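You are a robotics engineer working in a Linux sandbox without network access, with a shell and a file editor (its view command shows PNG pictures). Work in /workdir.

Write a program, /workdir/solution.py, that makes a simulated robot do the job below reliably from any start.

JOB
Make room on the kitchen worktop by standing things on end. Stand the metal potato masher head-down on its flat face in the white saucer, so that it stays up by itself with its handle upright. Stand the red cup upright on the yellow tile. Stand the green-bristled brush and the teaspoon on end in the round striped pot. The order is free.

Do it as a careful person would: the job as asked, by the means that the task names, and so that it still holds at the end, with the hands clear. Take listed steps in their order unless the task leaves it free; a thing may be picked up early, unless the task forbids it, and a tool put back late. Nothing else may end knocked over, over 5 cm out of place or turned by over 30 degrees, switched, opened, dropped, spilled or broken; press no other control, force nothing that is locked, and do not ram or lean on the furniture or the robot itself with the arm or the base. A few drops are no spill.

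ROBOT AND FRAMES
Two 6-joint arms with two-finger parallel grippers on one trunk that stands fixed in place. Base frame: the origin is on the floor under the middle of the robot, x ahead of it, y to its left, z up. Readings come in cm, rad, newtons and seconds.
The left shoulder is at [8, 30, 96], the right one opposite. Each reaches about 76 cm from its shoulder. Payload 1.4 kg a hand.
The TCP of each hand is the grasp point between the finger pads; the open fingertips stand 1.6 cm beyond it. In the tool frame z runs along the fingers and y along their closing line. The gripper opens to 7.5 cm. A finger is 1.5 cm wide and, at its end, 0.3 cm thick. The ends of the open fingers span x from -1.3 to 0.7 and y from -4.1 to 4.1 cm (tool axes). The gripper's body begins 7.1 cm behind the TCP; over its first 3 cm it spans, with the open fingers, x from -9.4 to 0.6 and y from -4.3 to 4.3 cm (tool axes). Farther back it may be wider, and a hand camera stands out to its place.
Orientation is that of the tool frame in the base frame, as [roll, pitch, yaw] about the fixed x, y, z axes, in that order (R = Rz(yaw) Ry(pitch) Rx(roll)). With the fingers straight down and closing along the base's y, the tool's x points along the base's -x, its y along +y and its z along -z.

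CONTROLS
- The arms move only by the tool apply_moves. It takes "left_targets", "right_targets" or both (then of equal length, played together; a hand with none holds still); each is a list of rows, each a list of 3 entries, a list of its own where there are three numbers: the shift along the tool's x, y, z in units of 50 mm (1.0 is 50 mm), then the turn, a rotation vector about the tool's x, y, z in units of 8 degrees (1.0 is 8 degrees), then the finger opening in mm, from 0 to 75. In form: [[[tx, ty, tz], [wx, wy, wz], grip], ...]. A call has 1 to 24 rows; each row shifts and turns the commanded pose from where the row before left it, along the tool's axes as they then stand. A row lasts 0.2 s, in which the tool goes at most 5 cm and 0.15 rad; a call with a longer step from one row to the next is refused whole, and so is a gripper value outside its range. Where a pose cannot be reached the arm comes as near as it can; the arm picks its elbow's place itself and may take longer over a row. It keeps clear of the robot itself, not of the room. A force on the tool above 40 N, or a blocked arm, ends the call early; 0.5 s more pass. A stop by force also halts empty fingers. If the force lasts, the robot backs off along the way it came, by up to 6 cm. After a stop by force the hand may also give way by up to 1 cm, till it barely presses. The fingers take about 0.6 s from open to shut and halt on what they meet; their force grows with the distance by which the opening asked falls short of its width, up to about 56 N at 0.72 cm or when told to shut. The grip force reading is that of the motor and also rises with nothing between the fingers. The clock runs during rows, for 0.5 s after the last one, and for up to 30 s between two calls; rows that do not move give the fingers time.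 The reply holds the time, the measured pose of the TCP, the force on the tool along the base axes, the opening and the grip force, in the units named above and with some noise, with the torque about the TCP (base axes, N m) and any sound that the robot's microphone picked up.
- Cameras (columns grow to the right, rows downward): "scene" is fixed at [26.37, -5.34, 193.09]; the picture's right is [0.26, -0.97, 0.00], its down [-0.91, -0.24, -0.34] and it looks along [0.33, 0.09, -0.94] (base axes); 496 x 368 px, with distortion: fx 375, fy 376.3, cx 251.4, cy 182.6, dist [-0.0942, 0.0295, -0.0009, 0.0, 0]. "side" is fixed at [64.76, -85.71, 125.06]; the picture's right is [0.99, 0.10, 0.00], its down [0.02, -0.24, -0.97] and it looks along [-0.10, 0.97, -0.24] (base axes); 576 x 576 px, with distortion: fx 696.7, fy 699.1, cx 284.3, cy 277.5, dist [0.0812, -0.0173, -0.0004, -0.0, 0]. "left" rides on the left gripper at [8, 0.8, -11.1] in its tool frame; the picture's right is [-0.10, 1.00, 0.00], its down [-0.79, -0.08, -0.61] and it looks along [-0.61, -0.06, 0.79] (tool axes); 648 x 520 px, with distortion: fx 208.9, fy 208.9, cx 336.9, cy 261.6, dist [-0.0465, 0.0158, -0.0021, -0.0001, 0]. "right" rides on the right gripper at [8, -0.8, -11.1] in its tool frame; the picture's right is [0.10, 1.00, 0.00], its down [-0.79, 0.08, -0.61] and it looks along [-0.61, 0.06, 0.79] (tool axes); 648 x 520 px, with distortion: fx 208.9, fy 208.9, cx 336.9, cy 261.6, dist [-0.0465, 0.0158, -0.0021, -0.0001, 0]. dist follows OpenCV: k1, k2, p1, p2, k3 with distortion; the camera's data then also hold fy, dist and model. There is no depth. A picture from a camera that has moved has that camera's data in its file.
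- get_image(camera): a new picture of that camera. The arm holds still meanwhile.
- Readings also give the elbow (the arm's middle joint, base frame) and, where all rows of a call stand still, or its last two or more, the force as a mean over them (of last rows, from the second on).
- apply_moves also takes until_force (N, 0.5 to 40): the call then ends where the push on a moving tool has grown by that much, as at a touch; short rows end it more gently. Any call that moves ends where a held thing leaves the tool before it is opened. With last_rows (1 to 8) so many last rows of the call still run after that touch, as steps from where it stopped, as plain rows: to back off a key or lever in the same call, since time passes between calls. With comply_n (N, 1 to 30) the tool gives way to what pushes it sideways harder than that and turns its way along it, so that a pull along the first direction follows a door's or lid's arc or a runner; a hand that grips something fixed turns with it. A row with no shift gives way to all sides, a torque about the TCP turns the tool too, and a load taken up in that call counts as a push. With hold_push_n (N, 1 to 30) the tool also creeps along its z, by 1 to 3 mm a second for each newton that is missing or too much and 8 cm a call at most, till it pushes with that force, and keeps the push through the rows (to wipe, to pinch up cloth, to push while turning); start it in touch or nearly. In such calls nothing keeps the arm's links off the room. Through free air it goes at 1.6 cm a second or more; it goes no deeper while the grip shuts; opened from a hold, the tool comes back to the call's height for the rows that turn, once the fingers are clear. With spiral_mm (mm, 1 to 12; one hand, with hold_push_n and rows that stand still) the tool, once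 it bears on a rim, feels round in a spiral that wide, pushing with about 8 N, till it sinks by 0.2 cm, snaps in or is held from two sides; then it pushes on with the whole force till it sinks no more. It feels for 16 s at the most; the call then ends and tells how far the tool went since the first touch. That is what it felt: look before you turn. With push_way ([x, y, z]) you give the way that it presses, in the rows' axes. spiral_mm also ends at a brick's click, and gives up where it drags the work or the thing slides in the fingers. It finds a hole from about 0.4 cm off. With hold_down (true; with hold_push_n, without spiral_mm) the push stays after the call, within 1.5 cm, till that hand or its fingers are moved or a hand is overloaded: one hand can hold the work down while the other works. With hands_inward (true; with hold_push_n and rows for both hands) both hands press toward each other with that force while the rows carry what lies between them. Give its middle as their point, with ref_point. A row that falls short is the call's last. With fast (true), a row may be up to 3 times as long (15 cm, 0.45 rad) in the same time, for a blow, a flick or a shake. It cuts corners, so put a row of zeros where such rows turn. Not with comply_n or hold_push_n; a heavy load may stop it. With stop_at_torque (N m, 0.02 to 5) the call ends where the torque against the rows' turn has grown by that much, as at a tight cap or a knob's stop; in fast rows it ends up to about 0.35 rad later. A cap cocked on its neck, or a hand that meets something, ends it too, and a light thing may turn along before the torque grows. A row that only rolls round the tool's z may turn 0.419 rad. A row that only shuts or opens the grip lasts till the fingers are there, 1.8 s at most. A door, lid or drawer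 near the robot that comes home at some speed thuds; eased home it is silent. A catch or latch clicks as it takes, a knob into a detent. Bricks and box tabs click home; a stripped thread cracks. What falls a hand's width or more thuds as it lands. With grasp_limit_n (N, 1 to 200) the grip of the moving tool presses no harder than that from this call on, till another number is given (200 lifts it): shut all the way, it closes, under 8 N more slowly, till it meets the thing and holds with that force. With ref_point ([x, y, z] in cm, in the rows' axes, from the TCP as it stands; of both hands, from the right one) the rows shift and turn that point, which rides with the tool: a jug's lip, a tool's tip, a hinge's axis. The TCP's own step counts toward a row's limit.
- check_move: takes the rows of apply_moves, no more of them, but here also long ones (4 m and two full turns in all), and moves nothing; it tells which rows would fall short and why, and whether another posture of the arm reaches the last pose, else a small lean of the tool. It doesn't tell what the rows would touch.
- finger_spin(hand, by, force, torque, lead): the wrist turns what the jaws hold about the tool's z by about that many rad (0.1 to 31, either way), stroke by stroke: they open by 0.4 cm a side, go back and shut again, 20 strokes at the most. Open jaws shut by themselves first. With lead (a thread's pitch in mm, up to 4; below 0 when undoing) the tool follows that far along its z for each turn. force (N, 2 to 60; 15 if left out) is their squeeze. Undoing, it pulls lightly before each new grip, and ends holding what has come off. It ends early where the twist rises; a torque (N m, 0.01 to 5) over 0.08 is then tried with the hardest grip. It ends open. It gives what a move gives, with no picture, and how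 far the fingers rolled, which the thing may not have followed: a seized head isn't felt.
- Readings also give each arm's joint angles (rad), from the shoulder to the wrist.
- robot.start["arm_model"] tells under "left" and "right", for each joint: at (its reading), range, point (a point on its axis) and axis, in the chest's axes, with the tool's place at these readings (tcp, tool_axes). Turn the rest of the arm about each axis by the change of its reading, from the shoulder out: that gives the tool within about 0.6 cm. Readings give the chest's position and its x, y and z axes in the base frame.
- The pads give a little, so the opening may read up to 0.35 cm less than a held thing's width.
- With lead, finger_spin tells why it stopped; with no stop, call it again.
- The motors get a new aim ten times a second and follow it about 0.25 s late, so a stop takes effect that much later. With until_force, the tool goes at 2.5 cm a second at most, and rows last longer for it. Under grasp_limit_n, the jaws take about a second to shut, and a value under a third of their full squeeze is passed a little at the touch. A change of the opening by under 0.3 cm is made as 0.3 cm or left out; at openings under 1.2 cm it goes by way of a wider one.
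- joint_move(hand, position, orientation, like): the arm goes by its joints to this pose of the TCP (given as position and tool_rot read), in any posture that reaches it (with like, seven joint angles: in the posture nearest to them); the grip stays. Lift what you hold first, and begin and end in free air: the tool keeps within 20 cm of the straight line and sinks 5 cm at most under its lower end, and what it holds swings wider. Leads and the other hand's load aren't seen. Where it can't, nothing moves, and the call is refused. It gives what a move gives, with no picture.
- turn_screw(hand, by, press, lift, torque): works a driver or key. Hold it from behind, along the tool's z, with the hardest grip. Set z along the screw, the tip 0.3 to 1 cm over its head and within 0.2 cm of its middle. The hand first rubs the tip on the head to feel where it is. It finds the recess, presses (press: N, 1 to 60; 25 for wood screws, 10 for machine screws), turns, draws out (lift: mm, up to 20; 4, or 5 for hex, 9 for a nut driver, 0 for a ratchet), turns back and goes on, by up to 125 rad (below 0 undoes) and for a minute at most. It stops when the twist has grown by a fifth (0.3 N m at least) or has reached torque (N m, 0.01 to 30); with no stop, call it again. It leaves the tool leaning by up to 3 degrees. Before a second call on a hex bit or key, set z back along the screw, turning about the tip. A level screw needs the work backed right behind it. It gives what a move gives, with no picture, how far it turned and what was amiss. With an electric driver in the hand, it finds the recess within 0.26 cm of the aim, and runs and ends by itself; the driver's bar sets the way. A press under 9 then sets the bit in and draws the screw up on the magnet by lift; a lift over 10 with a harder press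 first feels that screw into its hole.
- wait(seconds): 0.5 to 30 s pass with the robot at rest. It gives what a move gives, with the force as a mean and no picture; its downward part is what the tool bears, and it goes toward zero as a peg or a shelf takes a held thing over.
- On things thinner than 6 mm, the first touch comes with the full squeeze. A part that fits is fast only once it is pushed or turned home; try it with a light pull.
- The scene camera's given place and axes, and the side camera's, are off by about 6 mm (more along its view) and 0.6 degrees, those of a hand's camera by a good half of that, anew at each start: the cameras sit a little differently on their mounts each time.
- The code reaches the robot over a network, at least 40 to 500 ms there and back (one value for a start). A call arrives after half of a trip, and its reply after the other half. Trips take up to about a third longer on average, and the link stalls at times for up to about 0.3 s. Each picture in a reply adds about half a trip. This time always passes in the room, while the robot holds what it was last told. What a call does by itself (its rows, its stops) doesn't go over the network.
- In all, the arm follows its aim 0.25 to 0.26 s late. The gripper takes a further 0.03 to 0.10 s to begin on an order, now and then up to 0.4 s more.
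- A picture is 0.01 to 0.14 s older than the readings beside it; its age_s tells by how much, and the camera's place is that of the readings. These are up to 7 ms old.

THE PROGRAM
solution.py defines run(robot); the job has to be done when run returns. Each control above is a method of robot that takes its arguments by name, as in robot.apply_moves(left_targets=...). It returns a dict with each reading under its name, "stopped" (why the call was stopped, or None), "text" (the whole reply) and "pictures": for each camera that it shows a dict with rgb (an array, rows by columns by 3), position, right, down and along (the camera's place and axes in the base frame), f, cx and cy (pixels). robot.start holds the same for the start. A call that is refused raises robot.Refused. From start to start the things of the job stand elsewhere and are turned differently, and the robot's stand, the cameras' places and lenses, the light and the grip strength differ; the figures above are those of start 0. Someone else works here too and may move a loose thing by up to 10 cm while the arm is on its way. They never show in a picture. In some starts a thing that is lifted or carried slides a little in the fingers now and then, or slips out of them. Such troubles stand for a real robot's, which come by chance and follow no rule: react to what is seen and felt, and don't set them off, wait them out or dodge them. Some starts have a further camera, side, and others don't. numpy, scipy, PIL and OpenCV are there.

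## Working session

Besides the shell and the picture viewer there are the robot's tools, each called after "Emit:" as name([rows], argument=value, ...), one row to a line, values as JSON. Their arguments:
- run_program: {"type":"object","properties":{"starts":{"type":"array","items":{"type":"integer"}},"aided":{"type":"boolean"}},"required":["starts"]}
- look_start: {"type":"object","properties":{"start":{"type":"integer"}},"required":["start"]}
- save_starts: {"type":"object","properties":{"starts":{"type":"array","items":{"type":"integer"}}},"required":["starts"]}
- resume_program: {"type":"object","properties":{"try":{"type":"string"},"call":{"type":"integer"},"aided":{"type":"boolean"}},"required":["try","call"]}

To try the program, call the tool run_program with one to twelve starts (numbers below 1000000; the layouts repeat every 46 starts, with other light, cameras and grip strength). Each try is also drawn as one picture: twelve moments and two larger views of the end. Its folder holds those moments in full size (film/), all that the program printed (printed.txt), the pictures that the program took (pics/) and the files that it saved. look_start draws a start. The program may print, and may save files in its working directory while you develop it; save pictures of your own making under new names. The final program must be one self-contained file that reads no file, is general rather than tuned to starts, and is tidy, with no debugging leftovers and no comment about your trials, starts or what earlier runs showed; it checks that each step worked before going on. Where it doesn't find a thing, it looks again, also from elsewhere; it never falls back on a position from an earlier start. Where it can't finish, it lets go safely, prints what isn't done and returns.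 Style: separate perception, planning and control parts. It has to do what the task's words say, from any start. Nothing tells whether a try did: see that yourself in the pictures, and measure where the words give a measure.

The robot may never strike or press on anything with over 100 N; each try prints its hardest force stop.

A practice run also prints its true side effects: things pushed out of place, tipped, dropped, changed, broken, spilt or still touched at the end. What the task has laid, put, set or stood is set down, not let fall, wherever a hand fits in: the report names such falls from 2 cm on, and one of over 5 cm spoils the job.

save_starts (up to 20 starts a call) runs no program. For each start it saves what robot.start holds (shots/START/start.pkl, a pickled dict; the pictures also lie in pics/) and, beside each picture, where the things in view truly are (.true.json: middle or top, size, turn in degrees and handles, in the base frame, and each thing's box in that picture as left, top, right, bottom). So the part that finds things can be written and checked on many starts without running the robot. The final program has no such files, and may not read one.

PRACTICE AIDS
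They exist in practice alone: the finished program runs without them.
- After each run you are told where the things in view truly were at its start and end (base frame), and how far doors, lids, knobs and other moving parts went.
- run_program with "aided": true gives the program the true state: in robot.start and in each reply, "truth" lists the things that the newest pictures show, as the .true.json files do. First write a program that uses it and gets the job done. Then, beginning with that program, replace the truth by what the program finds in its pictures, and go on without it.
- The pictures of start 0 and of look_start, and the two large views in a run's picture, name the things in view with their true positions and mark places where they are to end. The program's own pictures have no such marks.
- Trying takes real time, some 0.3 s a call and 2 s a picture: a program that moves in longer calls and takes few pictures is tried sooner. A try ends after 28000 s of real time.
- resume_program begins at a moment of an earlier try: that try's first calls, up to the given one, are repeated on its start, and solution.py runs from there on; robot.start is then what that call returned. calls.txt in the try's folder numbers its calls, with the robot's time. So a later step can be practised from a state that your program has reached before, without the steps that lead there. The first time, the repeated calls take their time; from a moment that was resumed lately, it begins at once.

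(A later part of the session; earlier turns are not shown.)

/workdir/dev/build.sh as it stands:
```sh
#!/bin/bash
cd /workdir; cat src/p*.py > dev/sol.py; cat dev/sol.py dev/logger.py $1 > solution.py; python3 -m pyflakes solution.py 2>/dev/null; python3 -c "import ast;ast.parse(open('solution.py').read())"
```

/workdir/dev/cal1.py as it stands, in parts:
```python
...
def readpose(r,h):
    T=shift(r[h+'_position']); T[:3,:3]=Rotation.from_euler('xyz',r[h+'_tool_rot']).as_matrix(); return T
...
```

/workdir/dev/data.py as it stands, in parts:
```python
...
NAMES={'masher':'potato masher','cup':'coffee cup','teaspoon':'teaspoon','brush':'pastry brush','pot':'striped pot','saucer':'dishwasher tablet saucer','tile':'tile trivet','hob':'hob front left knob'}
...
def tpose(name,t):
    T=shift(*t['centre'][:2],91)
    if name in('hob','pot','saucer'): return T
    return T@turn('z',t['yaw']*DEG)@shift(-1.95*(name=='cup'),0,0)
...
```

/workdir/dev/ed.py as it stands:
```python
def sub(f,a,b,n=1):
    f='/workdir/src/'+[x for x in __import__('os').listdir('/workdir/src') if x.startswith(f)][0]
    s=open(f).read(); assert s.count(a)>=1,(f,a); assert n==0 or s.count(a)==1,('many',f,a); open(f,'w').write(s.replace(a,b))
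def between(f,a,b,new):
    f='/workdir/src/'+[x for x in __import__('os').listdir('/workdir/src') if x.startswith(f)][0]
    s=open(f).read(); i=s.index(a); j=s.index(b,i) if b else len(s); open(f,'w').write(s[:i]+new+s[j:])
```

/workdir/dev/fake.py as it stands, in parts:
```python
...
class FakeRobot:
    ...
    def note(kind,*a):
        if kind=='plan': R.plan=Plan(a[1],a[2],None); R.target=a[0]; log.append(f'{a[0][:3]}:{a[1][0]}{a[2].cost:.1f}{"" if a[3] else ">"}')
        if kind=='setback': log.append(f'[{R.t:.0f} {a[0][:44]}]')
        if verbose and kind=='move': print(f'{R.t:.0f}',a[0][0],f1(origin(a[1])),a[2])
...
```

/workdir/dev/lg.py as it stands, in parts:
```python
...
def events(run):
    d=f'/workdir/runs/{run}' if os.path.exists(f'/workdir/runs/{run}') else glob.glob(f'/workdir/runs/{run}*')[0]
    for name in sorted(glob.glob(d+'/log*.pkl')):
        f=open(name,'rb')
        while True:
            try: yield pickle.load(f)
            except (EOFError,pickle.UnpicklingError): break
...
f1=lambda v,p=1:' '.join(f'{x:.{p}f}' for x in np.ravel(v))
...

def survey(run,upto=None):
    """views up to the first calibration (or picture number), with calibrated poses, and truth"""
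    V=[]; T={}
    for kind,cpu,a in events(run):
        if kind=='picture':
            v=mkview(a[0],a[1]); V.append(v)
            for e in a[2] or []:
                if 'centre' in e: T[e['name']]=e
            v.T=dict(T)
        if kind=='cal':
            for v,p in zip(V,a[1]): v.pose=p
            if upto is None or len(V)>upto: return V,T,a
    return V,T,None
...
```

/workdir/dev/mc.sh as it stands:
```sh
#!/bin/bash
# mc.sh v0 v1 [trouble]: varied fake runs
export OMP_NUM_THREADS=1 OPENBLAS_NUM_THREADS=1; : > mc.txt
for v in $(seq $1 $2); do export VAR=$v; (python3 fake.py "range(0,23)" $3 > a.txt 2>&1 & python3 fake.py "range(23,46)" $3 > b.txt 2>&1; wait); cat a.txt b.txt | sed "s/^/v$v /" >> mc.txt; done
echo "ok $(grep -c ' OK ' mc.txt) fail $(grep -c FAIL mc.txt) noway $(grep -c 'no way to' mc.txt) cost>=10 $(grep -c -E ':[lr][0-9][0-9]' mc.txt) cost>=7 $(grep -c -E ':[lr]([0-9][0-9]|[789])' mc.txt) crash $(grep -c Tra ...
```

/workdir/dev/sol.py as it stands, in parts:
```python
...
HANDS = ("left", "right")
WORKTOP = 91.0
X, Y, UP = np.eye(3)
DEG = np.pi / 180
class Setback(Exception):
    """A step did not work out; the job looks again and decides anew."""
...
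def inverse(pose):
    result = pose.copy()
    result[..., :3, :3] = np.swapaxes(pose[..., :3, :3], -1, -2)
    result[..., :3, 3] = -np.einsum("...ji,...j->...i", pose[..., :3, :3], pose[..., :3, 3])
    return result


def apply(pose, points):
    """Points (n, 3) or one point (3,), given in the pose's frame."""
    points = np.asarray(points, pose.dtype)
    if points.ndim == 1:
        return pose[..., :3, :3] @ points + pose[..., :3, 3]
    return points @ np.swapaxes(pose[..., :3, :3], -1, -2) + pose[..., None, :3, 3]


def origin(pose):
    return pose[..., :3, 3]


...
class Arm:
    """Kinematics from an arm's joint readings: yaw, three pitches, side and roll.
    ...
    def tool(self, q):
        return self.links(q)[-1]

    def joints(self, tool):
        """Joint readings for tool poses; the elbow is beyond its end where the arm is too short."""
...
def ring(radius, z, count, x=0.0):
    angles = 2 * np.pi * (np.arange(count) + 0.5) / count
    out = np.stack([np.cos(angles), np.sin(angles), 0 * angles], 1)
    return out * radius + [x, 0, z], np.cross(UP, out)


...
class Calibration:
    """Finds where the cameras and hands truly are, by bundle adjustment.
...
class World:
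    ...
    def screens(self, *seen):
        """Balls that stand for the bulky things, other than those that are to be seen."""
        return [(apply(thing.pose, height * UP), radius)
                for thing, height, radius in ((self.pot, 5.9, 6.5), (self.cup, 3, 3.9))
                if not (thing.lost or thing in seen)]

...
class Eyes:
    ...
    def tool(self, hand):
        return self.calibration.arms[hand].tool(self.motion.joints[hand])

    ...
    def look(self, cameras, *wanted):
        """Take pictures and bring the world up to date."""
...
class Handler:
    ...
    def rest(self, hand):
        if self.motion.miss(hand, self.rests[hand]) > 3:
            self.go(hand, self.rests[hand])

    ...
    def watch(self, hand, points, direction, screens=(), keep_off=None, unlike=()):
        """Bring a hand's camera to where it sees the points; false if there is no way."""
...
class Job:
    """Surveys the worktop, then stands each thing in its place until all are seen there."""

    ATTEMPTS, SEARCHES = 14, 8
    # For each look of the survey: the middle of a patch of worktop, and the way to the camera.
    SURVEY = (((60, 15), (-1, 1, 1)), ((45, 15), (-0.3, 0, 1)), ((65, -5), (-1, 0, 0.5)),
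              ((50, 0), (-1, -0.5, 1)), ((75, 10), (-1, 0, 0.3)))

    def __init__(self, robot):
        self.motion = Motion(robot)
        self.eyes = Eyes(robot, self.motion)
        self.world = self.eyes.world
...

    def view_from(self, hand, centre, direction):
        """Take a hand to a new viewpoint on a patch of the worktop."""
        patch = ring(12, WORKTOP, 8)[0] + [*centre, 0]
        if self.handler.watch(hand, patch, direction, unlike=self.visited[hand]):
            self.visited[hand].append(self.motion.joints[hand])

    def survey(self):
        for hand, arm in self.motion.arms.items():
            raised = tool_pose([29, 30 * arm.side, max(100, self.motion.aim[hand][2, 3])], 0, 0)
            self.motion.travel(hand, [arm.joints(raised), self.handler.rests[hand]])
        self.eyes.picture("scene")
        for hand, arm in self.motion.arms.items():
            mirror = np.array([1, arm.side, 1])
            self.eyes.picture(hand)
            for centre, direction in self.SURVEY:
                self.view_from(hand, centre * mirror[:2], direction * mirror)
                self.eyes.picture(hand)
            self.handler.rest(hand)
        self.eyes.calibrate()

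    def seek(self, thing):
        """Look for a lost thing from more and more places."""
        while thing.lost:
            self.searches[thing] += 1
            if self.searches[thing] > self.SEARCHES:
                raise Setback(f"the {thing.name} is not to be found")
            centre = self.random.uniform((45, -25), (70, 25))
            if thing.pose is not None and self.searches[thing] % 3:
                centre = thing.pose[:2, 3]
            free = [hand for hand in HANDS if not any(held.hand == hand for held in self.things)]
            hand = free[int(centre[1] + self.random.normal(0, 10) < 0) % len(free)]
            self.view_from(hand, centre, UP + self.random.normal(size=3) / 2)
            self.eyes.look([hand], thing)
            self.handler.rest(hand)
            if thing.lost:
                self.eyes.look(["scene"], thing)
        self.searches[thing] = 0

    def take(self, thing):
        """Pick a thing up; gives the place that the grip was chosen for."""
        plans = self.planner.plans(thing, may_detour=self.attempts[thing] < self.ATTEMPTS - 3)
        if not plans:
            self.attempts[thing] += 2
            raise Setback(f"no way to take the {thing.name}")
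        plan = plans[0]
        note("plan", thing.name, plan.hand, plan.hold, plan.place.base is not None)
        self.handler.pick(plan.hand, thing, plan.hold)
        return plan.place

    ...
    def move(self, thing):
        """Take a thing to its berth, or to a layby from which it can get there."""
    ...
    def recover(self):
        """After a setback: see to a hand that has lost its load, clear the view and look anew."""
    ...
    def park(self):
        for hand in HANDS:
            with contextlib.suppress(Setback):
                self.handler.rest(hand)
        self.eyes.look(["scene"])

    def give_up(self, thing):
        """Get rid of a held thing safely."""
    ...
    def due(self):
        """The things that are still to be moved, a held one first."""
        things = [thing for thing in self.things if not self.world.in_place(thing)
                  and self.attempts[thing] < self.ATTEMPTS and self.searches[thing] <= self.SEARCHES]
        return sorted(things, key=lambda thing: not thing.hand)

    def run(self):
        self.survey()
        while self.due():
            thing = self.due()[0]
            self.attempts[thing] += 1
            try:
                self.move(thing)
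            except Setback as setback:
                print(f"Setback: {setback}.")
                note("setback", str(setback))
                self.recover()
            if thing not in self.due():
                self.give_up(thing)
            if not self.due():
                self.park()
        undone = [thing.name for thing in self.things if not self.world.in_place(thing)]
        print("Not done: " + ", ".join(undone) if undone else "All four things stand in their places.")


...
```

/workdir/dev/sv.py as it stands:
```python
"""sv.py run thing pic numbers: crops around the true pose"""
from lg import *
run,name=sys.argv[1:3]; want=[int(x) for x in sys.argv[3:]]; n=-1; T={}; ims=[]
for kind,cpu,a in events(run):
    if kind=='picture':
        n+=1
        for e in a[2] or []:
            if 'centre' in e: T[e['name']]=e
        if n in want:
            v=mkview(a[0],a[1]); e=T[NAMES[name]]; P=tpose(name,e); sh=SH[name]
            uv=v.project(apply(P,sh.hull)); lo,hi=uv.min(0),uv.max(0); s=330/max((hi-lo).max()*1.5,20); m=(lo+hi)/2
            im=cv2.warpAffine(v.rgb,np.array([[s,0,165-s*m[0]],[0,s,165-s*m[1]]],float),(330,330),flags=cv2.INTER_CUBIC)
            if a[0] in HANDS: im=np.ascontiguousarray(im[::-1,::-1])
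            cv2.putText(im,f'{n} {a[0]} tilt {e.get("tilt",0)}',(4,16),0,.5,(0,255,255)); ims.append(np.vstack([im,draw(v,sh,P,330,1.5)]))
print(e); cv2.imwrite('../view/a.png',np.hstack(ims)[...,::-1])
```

View /workdir/view/a.png

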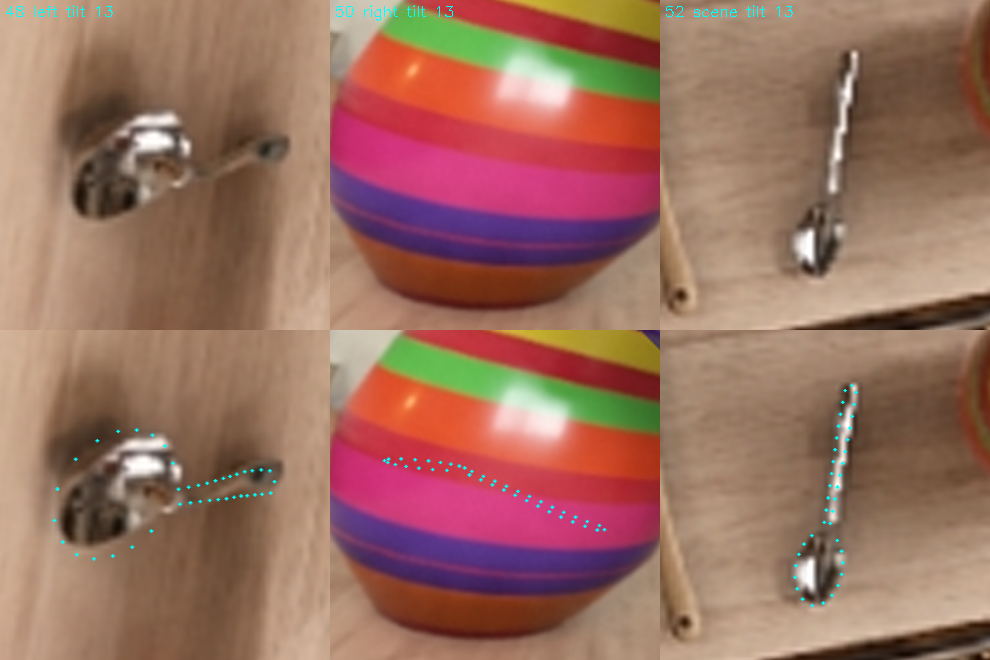

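```bash
cd /workdir/dev; export OMP_NUM_THREADS=1 OPENBLAS_NUM_THREADS=1; cat > e.py <<'E'
from ed import *
between('p9','    def view_from','    def survey','''    def view_from(self, hand, centre, radius, direction):
        """Take a hand to a new viewpoint on a patch of the worktop."""
        patch = np.r_[ring(radius, WORKTOP, 8)[0], ring(radius / 3, WORKTOP, 3)[0]] + [*centre, 0]
        if self.handler.watch(hand, patch, direction, self.world.screens(), unlike=self.visited[hand]):
            self.visited[hand].append(self.motion.joints[hand])

''')
sub('p9','self.view_from(hand, centre * mirror[:2], direction * mirror)','self.view_from(hand, centre * mirror[:2], 12, direction * mirror)')
between('p9','    def seek','    def take','''    def seek(self, thing):
        """Look for a lost thing from more and more places, mostly about where it was."""
        self.visited = {hand: [] for hand in HANDS}
        while thing.lost:
            self.searches[thing] += 1
            if self.searches[thing] > self.SEARCHES:
                raise Setback(f"the {thing.name} is not to be found")
            centre, radius = self.random.uniform((45, -25), (70, 25)), 12
            if thing.pose is not None and self.searches[thing] % 3:
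                centre, radius = thing.pose[:2, 3], 8
            free = [hand for hand in HANDS if not any(held.hand == hand for held in self.things)]
            hand = free[int(centre[1] + self.random.normal(0, 10) < 0) % len(free)]
            self.view_from(hand, centre, radius, UP + self.random.normal(size=3) / 3)
            self.eyes.look([hand], thing)
            self.handler.rest(hand)
            if thing.lost:
                self.eyes.look(["scene"], thing)
        self.searches[thing] = 0

''')
E
python3 e.py; cat > pt.py <<'E'
"""table of pinches"""
from lg import *
for run in sorted(os.listdir('../runs')):
    if run[:3]<sys.argv[1] or run[:3]=='010': continue
    T={}; M=[]; row=None
    for kind,cpu,a in events(run):
        if kind=='cal': arms={h:Arm(h,a[0][Calibration.SPAN[h]][:12]) for h in HANDS}
        if kind=='picture':
            for e in a[2] or []:
                if 'centre' in e: T[e['name']]=e
        if kind=='plan': H=a[2]
        if kind=='move':
            M.append(a)
            if row and a[3]['stopped']: row+=' LEFT'
            if row: print(row,'->',a[3][h+'_grip_width']); row=None
        if kind=='gripped' and a[0] in sys.argv[2] and T:
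            h=a[1]; P=[arms[h].tool(Arm(h).joints(readpose(m[3],h))) for m in M[-2:]]; O=tpose(a[0],T[NAMES[a[0]]]); t=H['tools']; y=t[:3,1]; L=inverse(O)@P[0]
            lag=origin(M[-2][1])-origin(readpose(M[-2][3],h))
            row=f"{run[1:3]}_{run[9:]:3s} {a[0][:2]} {h[0]} c{H['cost']:4.1f} x{t[0,3]:5.1f} z{t[2,3]:.1f} tilt{np.arccos(-t[2,2])/DEG:3.0f} sw{np.arcsin(abs(y[0]))/DEG:3.0f} dip{np.arcsin(y[2])/DEG:3.0f} err {f1(origin(L)-origin(t))} lag{lag[2]:5.1f} mv {f1(apply(inverse(O),origin(P[1]))-origin(L))} w{a[2]}"
E
python3 pt.py 011 teaspoon,brush | sort -k2,2 -s
```

```text
11_46  br l c 4.7 x  2.0 z1.7 tilt 11 sw  0 dip -4 err 0.6 -0.4 0.2 lag -1.1 mv -0.2 0.2 -0.1 w2.34 -> 2.34
11_47  br l c 4.5 x -3.5 z1.4 tilt 30 sw 10 dip  0 err 0.1 0.2 0.4 lag -1.6 mv 0.3 -0.2 -0.0 w1.57 -> 1.57
11_52  br l c 5.7 x  4.0 z1.7 tilt 25 sw 30 dip -4 err 0.5 -0.1 0.2 lag -1.0 mv -0.0 -0.2 0.1 w3.94 -> 3.94
11_57  br l c 6.2 x  2.0 z1.7 tilt 11 sw 20 dip -4 err 0.6 -0.0 0.3 lag -1.6 mv -0.1 0.4 -0.1 w2.36 -> 2.36
11_68  br l c 8.3 x -6.4 z1.3 tilt 45 sw 30 dip  0 err -0.0 -0.5 0.1 lag -1.0 mv -0.1 0.3 0.2 w1.66 -> 1.66
11_68  br l c 1.4 x  4.0 z1.5 tilt 20 sw  0 dip  0 err -0.0 0.1 0.3 lag -1.3 mv -0.0 -0.3 -0.0 w3.53 -> 3.53
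11_90  br l c 7.9 x -7.4 z1.5 tilt 25 sw 30 dip  0 err 0.2 -0.2 0.3 lag -1.5 mv 0.5 0.1 -0.0 w1.68 -> 1.68
12_92  br l c 4.8 x  2.0 z1.7 tilt 11 sw  0 dip -4 err 0.5 -0.1 0.2 lag -0.6 mv 0.2 -0.0 -0.1 w2.41 -> 2.41
12_93  br l c 4.3 x -3.5 z1.4 tilt 30 sw 10 dip  0 err 0.2 -0.0 0.2 lag -1.3 mv 0.1 0.1 -0.0 w1.58 -> 1.58
12_99  br l c 6.2 x -4.6 z1.6 tilt 30 sw 10 dip -4 err 0.2 -0.0 0.3 lag -1.3 mv 0.1 -0.0 -0.1 w1.62 -> 1.62
11_46  te r c 7.2 x -1.8 z1.3 tilt 45 sw  0 dip  0 err -0.1 0.1 0.2 lag -1.5 mv 0.0 -0.0 0.0 w0.63 -> 0.63
11_46  te l c 2.8 x -6.0 z1.5 tilt 20 sw 10 dip  0 err -0.3 0.3 0.4 lag -1.6 mv 0.9 -0.2 -0.0 w0.81 -> 0.81
11_47  te l c 3.4 x -5.6 z-0.5 tilt175 sw 10 dip -1 err 0.1 -0.1 2.3 lag -1.0 mv 0.2 0.3 -0.0 w0.76 -> 0.76
11_52  te l c 2.1 x -6.0 z1.5 tilt 20 sw  0 dip  0 err -0.2 -0.3 0.3 lag -1.3 mv 0.1 -0.1 -0.0 w0.82 -> 0.82
11_52  te l c10.2 x -5.7 z-0.5 tilt153 sw 39 dip  7 err 20.4 -15.0 2.5 lag -2.3 mv -0.3 -0.0 0.5 w0.0 -> 4.29
11_57  te r c14.3 x -3.3 z1.4 tilt 45 sw 40 dip  4 err -0.4 -0.3 0.4 lag -1.5 mv -0.2 -0.2 0.1 w0.12 -> 0.12
11_57  te l c 4.2 x -5.5 z1.7 tilt  4 sw  0 dip -4 err -0.1 0.1 0.3 lag -1.4 mv 0.0 -0.4 -0.1 w0.78 -> 0.78
11_68  te l c 4.5 x -5.4 z1.7 tilt  6 sw 10 dip  4 err -0.1 -0.1 0.3 lag -1.2 mv -0.0 -0.1 -0.0 w0.17 -> 0.17
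11_90  te l c 3.2 x -6.0 z1.5 tilt 20 sw 10 dip  0 err 0.1 0.1 0.5 lag -1.9 mv 0.7 0.1 -0.0 w0.82 -> 0.82
12_92  te r c 7.3 x -1.8 z1.3 tilt 45 sw  0 dip  0 err -0.4 0.0 0.2 lag -1.3 mv -0.0 0.0 -0.0 w0.62 -> 0.62
12_92  te l c 2.8 x -6.0 z1.5 tilt 20 sw 10 dip  0 err -0.0 0.1 0.4 lag -1.6 mv 0.2 0.3 -0.0 w0.81 -> 0.81
12_93  te l c 7.5 x -2.5 z1.6 tilt  5 sw  0 dip  0 err -0.1 -0.1 0.1 lag  0.0 mv 0.0 0.0 -0.0 w0.65 -> 0.65
12_93  te l c 3.1 x -6.0 z1.5 tilt 20 sw 10 dip  0 err 0.4 0.1 0.2 lag -1.0 mv 0.5 0.1 -0.0 w0.79 -> 0.79
12_99  te r c 7.9 x -1.8 z1.3 tilt 45 sw 10 dip  0 err -0.2 0.0 0.3 lag -1.5 mv -0.2 -0.0 0.1 w0.17 -> 0.17
12_114 br l c 8.4 x -6.4 z1.3 tilt 45 sw 30 dip  0 err 0.2 -0.2 0.3 lag -1.8 mv -0.3 -0.0 -0.1 w1.66 -> 1.64
12_114 br l c 1.4 x  4.0 z1.5 tilt 20 sw  0 dip  0 err -0.1 0.1 0.3 lag -1.6 mv -0.0 -0.3 -0.0 w3.52 -> 3.52
12_115 br l c 6.6 x -3.6 z1.5 tilt 35 sw 10 dip -4 err 0.4 -0.4 0.3 lag -1.0 mv 0.1 0.3 0.3 w1.56 -> 1.56
12_136 br l c 6.5 x -3.6 z1.4 tilt 35 sw  0 dip  0 err 0.3 -0.0 0.3 lag -1.2 mv 0.0 -0.2 -0.0 w1.56 -> 1.56
12_136 br l c 2.4 x  5.0 z1.6 tilt 10 sw  0 dip  0 err 0.5 -0.0 0.4 lag -1.7 mv -0.1 -0.4 -0.0 w3.56 -> 3.56
13_184 br l c 5.1 x  2.0 z1.7 tilt 11 sw 10 dip -4 err 0.3 -0.0 0.2 lag -0.6 mv 0.7 -0.1 -0.1 w2.41 -> 2.41
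13_185 br l c 4.4 x -3.5 z1.4 tilt 30 sw 10 dip  0 err 0.3 0.1 0.4 lag -1.8 mv 0.1 -0.2 -0.0 w1.58 -> 1.58
13_191 br l c 6.3 x -4.6 z1.6 tilt 30 sw 10 dip -4 err 0.2 -0.0 0.4 lag -2.2 mv 0.4 0.1 -0.1 w1.61 -> 1.61
13_195 br l c 6.2 x  2.0 z1.7 tilt 11 sw 20 dip -4 err 0.2 -0.2 0.2 lag -0.9 mv 0.0 0.1 -0.1 w2.32 -> 2.32
13_206 br l c 6.7 x  2.8 z1.7 tilt 31 sw 20 dip  8 err 0.3 -0.0 0.2 lag -1.7 mv -0.3 0.5 -0.1 w2.42 -> 2.4
13_228 br l c 7.9 x -7.4 z1.5 tilt 25 sw 30 dip  0 err 0.0 -0.1 0.2 lag -1.2 mv 0.0 -0.2 -0.0 w1.69 -> 1.69
12_114 te l c 4.7 x -5.5 z1.6 tilt  0 sw 20 dip  0 err -0.1 -0.1 0.2 lag -1.0 mv 0.2 0.3 -0.0 w0.78 -> 0.79
12_115 te l c 4.4 x -5.5 z1.7 tilt  4 sw 10 dip  4 err 0.0 0.1 0.3 lag -1.4 mv 0.2 0.5 -0.1 w0.82 -> 0.82
12_136 te l c 3.3 x -6.0 z1.5 tilt 20 sw 10 dip  0 err 0.0 0.2 0.4 lag -1.3 mv 0.2 -0.2 -0.0 w0.8 -> 0.8
13_184 te r c 8.8 x -3.1 z1.3 tilt 45 sw 10 dip  0 err -0.6 -0.0 0.2 lag -1.4 mv -0.1 0.3 0.0 w0.7 -> 0.7
13_184 te r c 3.5 x -5.5 z1.6 tilt  0 sw  0 dip  0 err -0.1 -0.0 0.1 lag -0.2 mv 0.2 -0.0 0.0 w0.78 -> 0.78
13_185 te l c 7.9 x -2.6 z1.6 tilt 11 sw  0 dip -4 err -0.2 -0.3 0.3 lag -1.2 mv 0.0 0.4 -0.1 w0.65 -> 0.64
13_185 te l c 3.6 x -5.5 z1.6 tilt  0 sw  0 dip  0 err 0.2 -0.1 0.1 lag -0.5 mv 0.0 0.2 -0.0 w0.82 -> 0.82
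13_191 te r c14.2 x -1.7 z1.4 tilt 45 sw 30 dip  4 err -0.3 -0.1 0.3 lag -1.8 mv 0.0 0.3 -0.1 w0.17 -> 0.17
13_191 te l c 2.6 x -6.1 z1.5 tilt 25 sw  0 dip  0 err -0.5 0.0 0.5 lag -2.0 mv 0.8 0.0 -0.0 w0.8 -> 0.8
13_195 te r c19.4 x -2.0 z1.7 tilt 26 sw 30 dip -8 err -0.2 0.2 0.3 lag -2.1 mv -0.3 -1.0 0.5 w0.0 -> 3.75
13_206 te l c 4.5 x -5.4 z1.7 tilt  6 sw 10 dip  4 err 0.0 0.0 0.2 lag -1.2 mv 0.0 0.0 -0.1 w0.24 -> 0.24
13_228 te l c 3.4 x -6.0 z1.5 tilt 20 sw 10 dip  0 err 0.1 0.1 0.3 lag -1.3 mv 0.5 -0.2 -0.0 w0.81 -> 0.81
```

```bash
cd /workdir/dev; export OMP_NUM_THREADS=1 OPENBLAS_NUM_THREADS=1; cat > e.py <<'E'
from ed import *
between('p9','    def run(self):','        undone =','''    def attempt(self, thing):
        self.attempts[thing] += 1
        try:
            self.move(thing)
        except Setback as setback:
            print(f"Setback: {setback}.")
            note("setback", str(setback))
            self.recover()
        if thing not in self.due():
            self.give_up(thing)
        if not self.due():
            self.park()

    def run(self):
        """What can't be done in the first round may be possible once the rest is out of the way."""
        self.survey()
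        for _ in range(self.ROUNDS):
            self.attempts.clear()
            self.searches.clear()
            while self.due():
                self.attempt(self.due()[0])
''')
sub('p9','ATTEMPTS, SEARCHES = 14, 8','ROUNDS, ATTEMPTS, SEARCHES = 2, 14, 8')
E
python3 e.py; bash build.sh; time bash mc.sh 1 2; grep -E "FAIL|\[|:[lr][0-9][0-9]" mc.txt | sed -E 's/move .* gap [^ ]+//; s/ mas:l1\.[0-9]//; s/ cup:r[01]\.[0-9]//; s/\[[0-9]+ no way to take the ([a-z]{3})[a-z]*\]/NO\1/g' | cut -c1-170; grep MB mc.txt; grep -o 'gap -[0-9.]*[lr]@[0-9]*' mc.txt | sort | tail -5
```

```text
ok 92 fail 0 noway 0 cost>=10 5 cost>=7 26 crash 0
v1 0 OK  mas@57,-9,1 mas:r3.5> mas:l0.5 tea:r11.5> tea:r3.6 bru:l7.4
v1 1 OK  mas@64,16,-13 mas:l0.2 cup:r12.1> cup:l9.3 tea:l7.3 bru:l5.0
v1 22 OK  tea@44,21,87 tea:l5.0 bru:l11.8> bru:l1.8
v2 4 OK  bru@63,14,-118 tea:l2.8 bru:l11.6> bru:l1.5
v2 11 OK  cup@56,-27,-151 tea:l10.4> tea:l3.5 bru:l3.7
v1 MB 455
v1 MB 425
v2 MB 432
v2 MB 425
gap -0.6l@192
gap -0.6r@6
gap -0.7l@278
gap -0.8l@184
gap -1.0r@6
real	4m58.209s
user	9m8.816s
sys	0m2.867s
```

Emit:
run_program(starts=[232,251,258,259,263,271])

```text
start 232: the program ran to its end; ended at 568 s after 288 calls; force stops 0; side effects: none; picture: runs/014_start232/film.png
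truly, at the start (base frame, cm): potato masher middle [62.0, 2.2, 104.5], turned 0.0 degrees; dishwasher tablet saucer middle [75.0, 23.0, 91.8], turned -90.0 degrees; coffee cup middle [55.5, -22.8, 94.0], turned 91.0 degrees; tile trivet middle [70.3, -13.4, 91.6], turned 144.0 degrees; pastry brush middle [50.9, 29.6, 91.6], turned 13.0 degrees; striped pot middle [47.8, -1.6, 96.9], turned -90.0 degrees; teaspoon middle [53.8, 12.2, 91.7], turned -27.0 degrees; oven temperature dial middle [34.5, 47.1, 80.6], turned to 0.0 degrees (shut 0.0, open 260.0); dishwasher power button middle [38.0, 13.9, 77.1], slid to -0.0 (shut 0.0, open 0.2); hob front left knob middle [50.3, 39.6, 93.0], turned to 0.0 degrees (shut 0.0, open 160.0); dishwasher program dial middle [37.1, 7.9, 77.7], turned to 0.0 degrees (shut 0.0, open 240.0); hob back left knob middle [62.3, 39.6, 93.0], turned to 0.0 degrees (shut 0.0, open 160.0); hob back right knob middle [74.3, 39.6, 93.0], turned to 0.0 degrees (shut 0.0, open 160.0)
truly, at the end (base frame, cm): potato masher middle [75.2, 22.5, 105.0], turned -9.0 degrees; dishwasher tablet saucer middle [75.0, 23.0, 91.8], turned -91.0 degrees; coffee cup middle [70.7, -11.0, 95.2], turned 66.0 degrees; tile trivet middle [70.3, -13.4, 91.6], turned 144.0 degrees; pastry brush middle [49.4, -3.1, 101.3], turned -33.0 degrees; striped pot middle [47.8, -1.6, 96.9], turned -90.0 degrees; teaspoon middle [48.7, -0.2, 98.3], turned -104.0 degrees; hob front left knob middle [50.3, 39.6, 93.0], turned to 0.0 degrees (shut 0.0, open 160.0); oven temperature dial middle [34.5, 47.1, 80.6], turned to 0.0 degrees (shut 0.0, open 260.0); kettle lid middle [17.2, -80.2, 112.5], turned to -0.0 degrees (shut 0.0, open 82.0); kettle middle [18.7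, -77.8, 102.4], turned 60.0 degrees; kettle switch middle [28.2, -80.6, 94.8], turned to 0.0 degrees (shut 0.0, open 14.0); hob back left knob middle [62.3, 39.6, 93.0], turned to 0.0 degrees (shut 0.0, open 160.0); kettle base middle [17.1, -80.6, 92.1], turned 60.0 degrees
truly, parts that move: oven temperature dial turns from 0 (shut) to 260 (open) degrees: 0 at the start, 0 to 0 on the way, 0 at the end; dishwasher power button slides from 0 (shut) to 2 (open) mm: -0 at the start, -0 to -0 on the way, -0 at the end; hob front left knob turns from 0 (shut) to 160 (open) degrees: 0 at the start, 0 to 0 on the way, 0 at the end; dishwasher program dial turns from 0 (shut) to 240 (open) degrees: 0 at the start, 0 to 0 on the way, 0 at the end; hob back left knob turns from 0 (shut) to 160 (open) degrees: 0 at the start, 0 to 0 on the way, 0 at the end; hob back right knob turns from 0 (shut) to 160 (open) degrees: 0 at the start, 0 to 0 on the way, 0 at the end; kettle lid turns from 0 (shut) to 82 (open) degrees: -0 at the start, -0 to -0 on the way, -0 at the end; kettle switch turns from 0 (shut) to 14 (open) degrees: 0 at the start, 0 to 0 on the way, 0 at the end
Setback: the cup is not where it was.
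All four things stand in their places.
cpu 34 MB 302 wall 1000

start 251: the program ran to its end; ended at 311 s after 187 calls; force stops 0; side effects: none; picture: runs/014_start251/film.png
truly, at the start (base frame, cm): potato masher middle [57.0, -2.8, 104.5], turned 0.0 degrees; dishwasher tablet saucer middle [70.0, 18.0, 91.8], turned -90.0 degrees; coffee cup middle [51.8, -29.6, 94.0], turned 133.0 degrees; tile trivet middle [66.1, -13.1, 91.6], turned 87.0 degrees; pastry brush middle [42.1, 25.6, 91.6], turned 166.0 degrees; striped pot middle [42.8, -6.6, 96.9], turned -90.0 degrees; teaspoon middle [50.1, 14.5, 91.7], turned -141.0 degrees; hob front left knob middle [45.3, 34.6, 93.0], turned to 0.0 degrees (shut 0.0, open 160.0); oven temperature dial middle [29.5, 42.1, 80.6], turned to 0.0 degrees (shut 0.0, open 260.0); hob back left knob middle [57.3, 34.6, 93.0], turned to 0.0 degrees (shut 0.0, open 160.0); dishwasher power button middle [33.0, 8.9, 77.1], slid to -0.0 (shut 0.0, open 0.2); dishwasher start button middle [33.0, -25.1, 77.1], slid to -0.0 (shut 0.0, open 0.2); dishwasher program dial middle [32.1, 2.9, 77.7], turned to 0.0 degrees (shut 0.0, open 240.0); hob back right knob middle [69.3, 34.6, 93.0], turned to 0.0 degrees (shut 0.0, open 160.0)
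truly, at the end (base frame, cm): potato masher middle [69.9, 17.4, 105.0], turned -4.0 degrees; dishwasher tablet saucer middle [70.0, 18.0, 91.8], turned -90.0 degrees; coffee cup middle [64.8, -13.4, 95.2], turned -173.0 degrees; tile trivet middle [66.1, -13.1, 91.6], turned 87.0 degrees; pastry brush middle [41.9, -6.6, 101.7], turned -45.0 degrees; striped pot middle [42.8, -6.6, 96.9], turned -90.0 degrees; teaspoon middle [44.1, -8.0, 98.3], turned 108.0 degrees; hob front left knob middle [45.3, 34.6, 93.0], turned to 0.0 degrees (shut 0.0, open 160.0); oven temperature dial middle [29.5, 42.1, 80.6], turned to 0.0 degrees (shut 0.0, open 260.0); hob back left knob middle [57.3, 34.6, 93.0], turned to 0.0 degrees (shut 0.0, open 160.0); kettle lid middle [12.2, -85.2, 112.5], turned to -0.0 degrees (shut 0.0, open 82.0); kettle middle [13.7, -82.8, 102.4], turned 60.0 degrees; kettle switch middle [23.2, -85.6, 94.8], turned to 0.0 degrees (shut 0.0, open 14.0)
truly, parts that move: hob front left knob turns from 0 (shut) to 160 (open) degrees: 0 at the start, 0 to 0 on the way, 0 at the end; oven temperature dial turns from 0 (shut) to 260 (open) degrees: 0 at the start, 0 to 0 on the way, 0 at the end; hob back left knob turns from 0 (shut) to 160 (open) degrees: 0 at the start, 0 to 0 on the way, 0 at the end; dishwasher power button slides from 0 (shut) to 2 (open) mm: -0 at the start, -0 to -0 on the way, -0 at the end; dishwasher start button slides from 0 (shut) to 2 (open) mm: -0 at the start, -0 to -0 on the way, -0 at the end; dishwasher program dial turns from 0 (shut) to 240 (open) degrees: 0 at the start, 0 to 0 on the way, 0 at the end; hob back right knob turns from 0 (shut) to 160 (open) degrees: 0 at the start, 0 to 0 on the way, 0 at the end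; oven mode dial turns from 0 (shut) to 270 (open) degrees: 0 at the start, 0 to 0 on the way, 0 at the end
Setback: the teaspoon is not where it was.
All four things stand in their places.
cpu 25 MB 287 wall 554

start 258: the program ran to its end; ended at 425 s after 232 calls; force stops 0; side effects: none; picture: runs/014_start258/film.png
truly, at the start (base frame, cm): potato masher middle [62.0, -2.8, 104.5], turned 0.0 degrees; dishwasher tablet saucer middle [75.0, 18.0, 91.8], turned -90.0 degrees; coffee cup middle [44.5, -29.3, 94.0], turned -142.0 degrees; tile trivet middle [67.3, -15.0, 91.6], turned -169.0 degrees; pastry brush middle [53.9, 12.4, 91.6], turned -77.0 degrees; striped pot middle [47.8, -6.6, 96.9], turned -90.0 degrees; teaspoon middle [44.3, 9.4, 91.7], turned 82.0 degrees; dishwasher start button middle [38.0, -25.1, 77.1], slid to -0.0 (shut 0.0, open 0.2); oven temperature dial middle [34.5, 42.1, 80.6], turned to 0.0 degrees (shut 0.0, open 260.0); hob front left knob middle [50.3, 34.6, 93.0], turned to 0.0 degrees (shut 0.0, open 160.0); dishwasher power button middle [38.0, 8.9, 77.1], slid to -0.0 (shut 0.0, open 0.2); dishwasher program dial middle [37.1, 2.9, 77.7], turned to 0.0 degrees (shut 0.0, open 240.0); hob back left knob middle [62.3, 34.6, 93.0], turned to 0.0 degrees (shut 0.0, open 160.0); hob back right knob middle [74.3, 34.6, 93.0], turned to 0.0 degrees (shut 0.0, open 160.0)
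truly, at the end (base frame, cm): potato masher middle [75.0, 17.5, 105.0], turned -4.0 degrees; dishwasher tablet saucer middle [75.0, 18.0, 91.8], turned -90.0 degrees; coffee cup middle [65.7, -15.3, 95.2], turned -176.0 degrees; tile trivet middle [67.3, -15.0, 91.6], turned -169.0 degrees; pastry brush middle [46.6, -6.7, 101.7], turned -28.0 degrees; striped pot middle [47.8, -6.6, 96.9], turned -90.0 degrees; teaspoon middle [49.5, -5.6, 98.3], turned 180.0 degrees; hob front left knob middle [50.3, 34.6, 93.0], turned to 0.0 degrees (shut 0.0, open 160.0); oven temperature dial middle [34.5, 42.1, 80.6], turned to 0.0 degrees (shut 0.0, open 260.0); hob back left knob middle [62.3, 34.6, 93.0], turned to 0.0 degrees (shut 0.0, open 160.0); kettle lid middle [17.2, -85.2, 112.5], turned to -0.0 degrees (shut 0.0, open 82.0); kettle middle [18.7, -82.8, 102.4], turned 60.0 degrees; kettle switch middle [28.2, -85.6, 94.8], turned to 0.0 degrees (shut 0.0, open 14.0)
truly, parts that move: dishwasher start button slides from 0 (shut) to 2 (open) mm: -0 at the start, -0 to -0 on the way, -0 at the end; oven temperature dial turns from 0 (shut) to 260 (open) degrees: 0 at the start, 0 to 0 on the way, 0 at the end; hob front left knob turns from 0 (shut) to 160 (open) degrees: 0 at the start, 0 to 0 on the way, 0 at the end; dishwasher power button slides from 0 (shut) to 2 (open) mm: -0 at the start, -0 to -0 on the way, -0 at the end; dishwasher program dial turns from 0 (shut) to 240 (open) degrees: 0 at the start, 0 to 0 on the way, 0 at the end; hob back left knob turns from 0 (shut) to 160 (open) degrees: 0 at the start, 0 to 0 on the way, 0 at the end; hob back right knob turns from 0 (shut) to 160 (open) degrees: 0 at the start, 0 to 0 on the way, 0 at the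 end; kettle lid turns from 0 (shut) to 82 (open) degrees: -0 at the start, -0 to -0 on the way, -0 at the end
Setback: the teaspoon or its place has shifted.
All four things stand in their places.
cpu 30 MB 301 wall 761

start 259: the program ran to its end; ended at 347 s after 213 calls; force stops 0; side effects: none; picture: runs/014_start259/film.png
truly, at the start (base frame, cm): potato masher middle [62.0, 2.2, 104.5], turned 0.0 degrees; dishwasher tablet saucer middle [75.0, 23.0, 91.8], turned -90.0 degrees; coffee cup middle [46.2, -16.0, 94.0], turned -164.0 degrees; tile trivet middle [66.6, -16.2, 91.6], turned -58.0 degrees; pastry brush middle [48.8, 20.0, 91.6], turned 108.0 degrees; striped pot middle [47.8, -1.6, 96.9], turned -90.0 degrees; teaspoon middle [38.7, 13.7, 91.7], turned 101.0 degrees; dishwasher start button middle [38.0, -20.1, 77.1], slid to -0.0 (shut 0.0, open 0.2); oven temperature dial middle [34.5, 47.1, 80.6], turned to 0.0 degrees (shut 0.0, open 260.0); dishwasher power button middle [38.0, 13.9, 77.1], slid to -0.0 (shut 0.0, open 0.2); hob front left knob middle [50.3, 39.6, 93.0], turned to 0.0 degrees (shut 0.0, open 160.0); dishwasher program dial middle [37.1, 7.9, 77.7], turned to 0.0 degrees (shut 0.0, open 240.0); hob back left knob middle [62.3, 39.6, 93.0], turned to 0.0 degrees (shut 0.0, open 160.0)
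truly, at the end (base frame, cm): potato masher middle [74.2, 22.1, 105.2], turned -4.0 degrees; dishwasher tablet saucer middle [75.0, 23.0, 91.8], turned -90.0 degrees; coffee cup middle [65.4, -16.4, 95.2], turned -175.0 degrees; tile trivet middle [66.6, -16.2, 91.6], turned -59.0 degrees; pastry brush middle [45.3, -2.1, 101.7], turned -173.0 degrees; striped pot middle [47.8, -1.6, 96.9], turned -90.0 degrees; teaspoon middle [47.8, -1.1, 97.8], turned -75.0 degrees; hob front left knob middle [50.3, 39.6, 93.0], turned to 0.0 degrees (shut 0.0, open 160.0); oven temperature dial middle [34.5, 47.1, 80.6], turned to 0.0 degrees (shut 0.0, open 260.0); kettle lid middle [17.2, -80.2, 112.5], turned to -0.0 degrees (shut 0.0, open 82.0); kettle middle [18.7, -77.8, 102.4], turned 60.0 degrees; kettle switch middle [28.2, -80.6, 94.8], turned to 0.0 degrees (shut 0.0, open 14.0); hob back left knob middle [62.3, 39.6, 93.0], turned to 0.0 degrees (shut 0.0, open 160.0); kettle base middle [17.1, -80.6, 92.1], turned 60.0 degrees
truly, parts that move: dishwasher start button slides from 0 (shut) to 2 (open) mm: -0 at the start, -0 to -0 on the way, -0 at the end; oven temperature dial turns from 0 (shut) to 260 (open) degrees: 0 at the start, 0 to 0 on the way, 0 at the end; dishwasher power button slides from 0 (shut) to 2 (open) mm: -0 at the start, -0 to -0 on the way, -0 at the end; hob front left knob turns from 0 (shut) to 160 (open) degrees: 0 at the start, 0 to 0 on the way, 0 at the end; dishwasher program dial turns from 0 (shut) to 240 (open) degrees: 0 at the start, 0 to 0 on the way, 0 at the end; hob back left knob turns from 0 (shut) to 160 (open) degrees: 0 at the start, 0 to 0 on the way, 0 at the end; kettle lid turns from 0 (shut) to 82 (open) degrees: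 -0 at the start, -0 to -0 on the way, -0 at the end; kettle switch turns from 0 (shut) to 14 (open) degrees: 0 at the start, 0 to 0 on the way, 0 at the end
All four things stand in their places.
cpu 26 MB 283 wall 613

start 263: the program ran to its end; ended at 433 s after 245 calls; force stops 0; side effects: none; picture: runs/014_start263/film.png
truly, at the start (base frame, cm): potato masher middle [62.0, 2.2, 104.5], turned 0.0 degrees; dishwasher tablet saucer middle [75.0, 23.0, 91.8], turned -90.0 degrees; coffee cup middle [43.6, -20.7, 94.0], turned -179.0 degrees; tile trivet middle [66.6, -11.1, 91.6], turned 12.0 degrees; pastry brush middle [48.7, 27.1, 91.6], turned -169.0 degrees; striped pot middle [47.8, -1.6, 96.9], turned -90.0 degrees; teaspoon middle [45.4, 16.3, 91.7], turned 17.0 degrees; dishwasher start button middle [38.0, -20.1, 77.1], slid to -0.0 (shut 0.0, open 0.2); oven temperature dial middle [34.5, 47.1, 80.6], turned to 0.0 degrees (shut 0.0, open 260.0); dishwasher power button middle [38.0, 13.9, 77.1], slid to -0.0 (shut 0.0, open 0.2); hob front left knob middle [50.3, 39.6, 93.0], turned to 0.0 degrees (shut 0.0, open 160.0); dishwasher program dial middle [37.1, 7.9, 77.7], turned to 0.0 degrees (shut 0.0, open 240.0); hob back left knob middle [62.3, 39.6, 93.0], turned to 0.0 degrees (shut 0.0, open 160.0); hob back right knob middle [74.3, 39.6, 93.0], turned to 0.0 degrees (shut 0.0, open 160.0)
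truly, at the end (base frame, cm): potato masher middle [74.7, 22.5, 105.0], turned -4.0 degrees; dishwasher tablet saucer middle [75.0, 23.0, 91.8], turned -90.0 degrees; coffee cup middle [65.6, -11.3, 95.2], turned -177.0 degrees; tile trivet middle [66.6, -11.1, 91.6], turned 12.0 degrees; pastry brush middle [53.7, -7.6, 101.7], turned 143.0 degrees; striped pot middle [53.7, -6.7, 96.9], turned -89.0 degrees; teaspoon middle [54.0, -8.2, 98.2], turned 40.0 degrees; hob front left knob middle [50.3, 39.6, 93.0], turned to 0.0 degrees (shut 0.0, open 160.0); oven temperature dial middle [34.5, 47.1, 80.6], turned to 0.0 degrees (shut 0.0, open 260.0); kettle middle [18.7, -77.8, 102.4], turned 60.0 degrees; kettle lid middle [17.2, -80.2, 112.5], turned to -0.0 degrees (shut 0.0, open 82.0); kettle switch middle [28.2, -80.6, 94.8], turned to 0.0 degrees (shut 0.0, open 14.0); hob back left knob middle [62.3, 39.6, 93.0], turned to 0.0 degrees (shut 0.0, open 160.0); kettle base middle [17.1, -80.6, 92.1], turned 60.0 degrees
truly, parts that move: dishwasher start button slides from 0 (shut) to 2 (open) mm: -0 at the start, -0 to -0 on the way, -0 at the end; oven temperature dial turns from 0 (shut) to 260 (open) degrees: 0 at the start, 0 to 0 on the way, 0 at the end; dishwasher power button slides from 0 (shut) to 2 (open) mm: -0 at the start, -0 to -0 on the way, -0 at the end; hob front left knob turns from 0 (shut) to 160 (open) degrees: 0 at the start, 0 to 0 on the way, 0 at the end; dishwasher program dial turns from 0 (shut) to 240 (open) degrees: 0 at the start, 0 to 0 on the way, 0 at the end; hob back left knob turns from 0 (shut) to 160 (open) degrees: 0 at the start, 0 to 0 on the way, 0 at the end; hob back right knob turns from 0 (shut) to 160 (open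) degrees: 0 at the start, 0 to 0 on the way, 0 at the end; kettle lid turns from 0 (shut) to 82 (open) degrees: -0 at the start, -0 to -0 on the way, -0 at the end
Setback: the fingers did not close on the teaspoon.
Setback: the pot is not where it was.
All four things stand in their places.
cpu 29 MB 301 wall 818

start 271: the program ran to its end; ended at 405 s after 234 calls; force stops 0; side effects: none; picture: runs/014_start271/film.png
truly, at the start (base frame, cm): potato masher middle [62.0, 2.2, 104.5], turned 0.0 degrees; dishwasher tablet saucer middle [75.0, 23.0, 91.8], turned -90.0 degrees; coffee cup middle [50.4, -28.7, 94.0], turned 176.0 degrees; tile trivet middle [70.3, -12.0, 91.6], turned -172.0 degrees; pastry brush middle [52.4, 22.9, 91.6], turned 143.0 degrees; striped pot middle [47.8, -1.6, 96.9], turned -90.0 degrees; teaspoon middle [38.8, 25.8, 91.7], turned -98.0 degrees; dishwasher start button middle [38.0, -20.1, 77.1], slid to -0.0 (shut 0.0, open 0.2); oven temperature dial middle [34.5, 47.1, 80.6], turned to 0.0 degrees (shut 0.0, open 260.0); dishwasher power button middle [38.0, 13.9, 77.1], slid to -0.0 (shut 0.0, open 0.2); hob front left knob middle [50.3, 39.6, 93.0], turned to 0.0 degrees (shut 0.0, open 160.0); dishwasher program dial middle [37.1, 7.9, 77.7], turned to 0.0 degrees (shut 0.0, open 240.0); hob back left knob middle [62.3, 39.6, 93.0], turned to 0.0 degrees (shut 0.0, open 160.0)
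truly, at the end (base frame, cm): potato masher middle [74.5, 22.5, 105.2], turned -7.0 degrees; dishwasher tablet saucer middle [75.0, 23.0, 91.8], turned -90.0 degrees; coffee cup middle [68.6, -12.7, 95.2], turned -168.0 degrees; tile trivet middle [70.3, -12.0, 91.6], turned -172.0 degrees; pastry brush middle [48.9, -3.2, 101.3], turned -55.0 degrees; striped pot middle [47.8, -1.6, 96.9], turned -90.0 degrees; teaspoon middle [48.2, -3.5, 98.3], turned 61.0 degrees; hob front left knob middle [50.3, 39.6, 93.0], turned to 0.0 degrees (shut 0.0, open 160.0); oven temperature dial middle [34.5, 47.1, 80.6], turned to 0.0 degrees (shut 0.0, open 260.0); kettle lid middle [17.2, -80.2, 112.5], turned to -0.0 degrees (shut 0.0, open 82.0); kettle middle [18.7, -77.8, 102.4], turned 60.0 degrees; kettle switch middle [28.2, -80.6, 94.8], turned to 0.0 degrees (shut 0.0, open 14.0); hob back left knob middle [62.3, 39.6, 93.0], turned to 0.0 degrees (shut 0.0, open 160.0); kettle base middle [17.1, -80.6, 92.1], turned 60.0 degrees
truly, parts that move: dishwasher start button slides from 0 (shut) to 2 (open) mm: -0 at the start, -0 to -0 on the way, -0 at the end; oven temperature dial turns from 0 (shut) to 260 (open) degrees: 0 at the start, 0 to 0 on the way, 0 at the end; dishwasher power button slides from 0 (shut) to 2 (open) mm: -0 at the start, -0 to -0 on the way, -0 at the end; hob front left knob turns from 0 (shut) to 160 (open) degrees: 0 at the start, 0 to 0 on the way, 0 at the end; dishwasher program dial turns from 0 (shut) to 240 (open) degrees: 0 at the start, 0 to 0 on the way, 0 at the end; hob back left knob turns from 0 (shut) to 160 (open) degrees: 0 at the start, 0 to 0 on the way, 0 at the end; hob back right knob turns from 0 (shut) to 160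 (open) degrees: 0 at the start, 0 to 0 on the way, 0 at the end; kettle lid turns from 0 (shut) to 82 (open) degrees: -0 at the start, -0 to -0 on the way, -0 at the end
All four things stand in their places.
cpu 28 MB 290 wall 713
```

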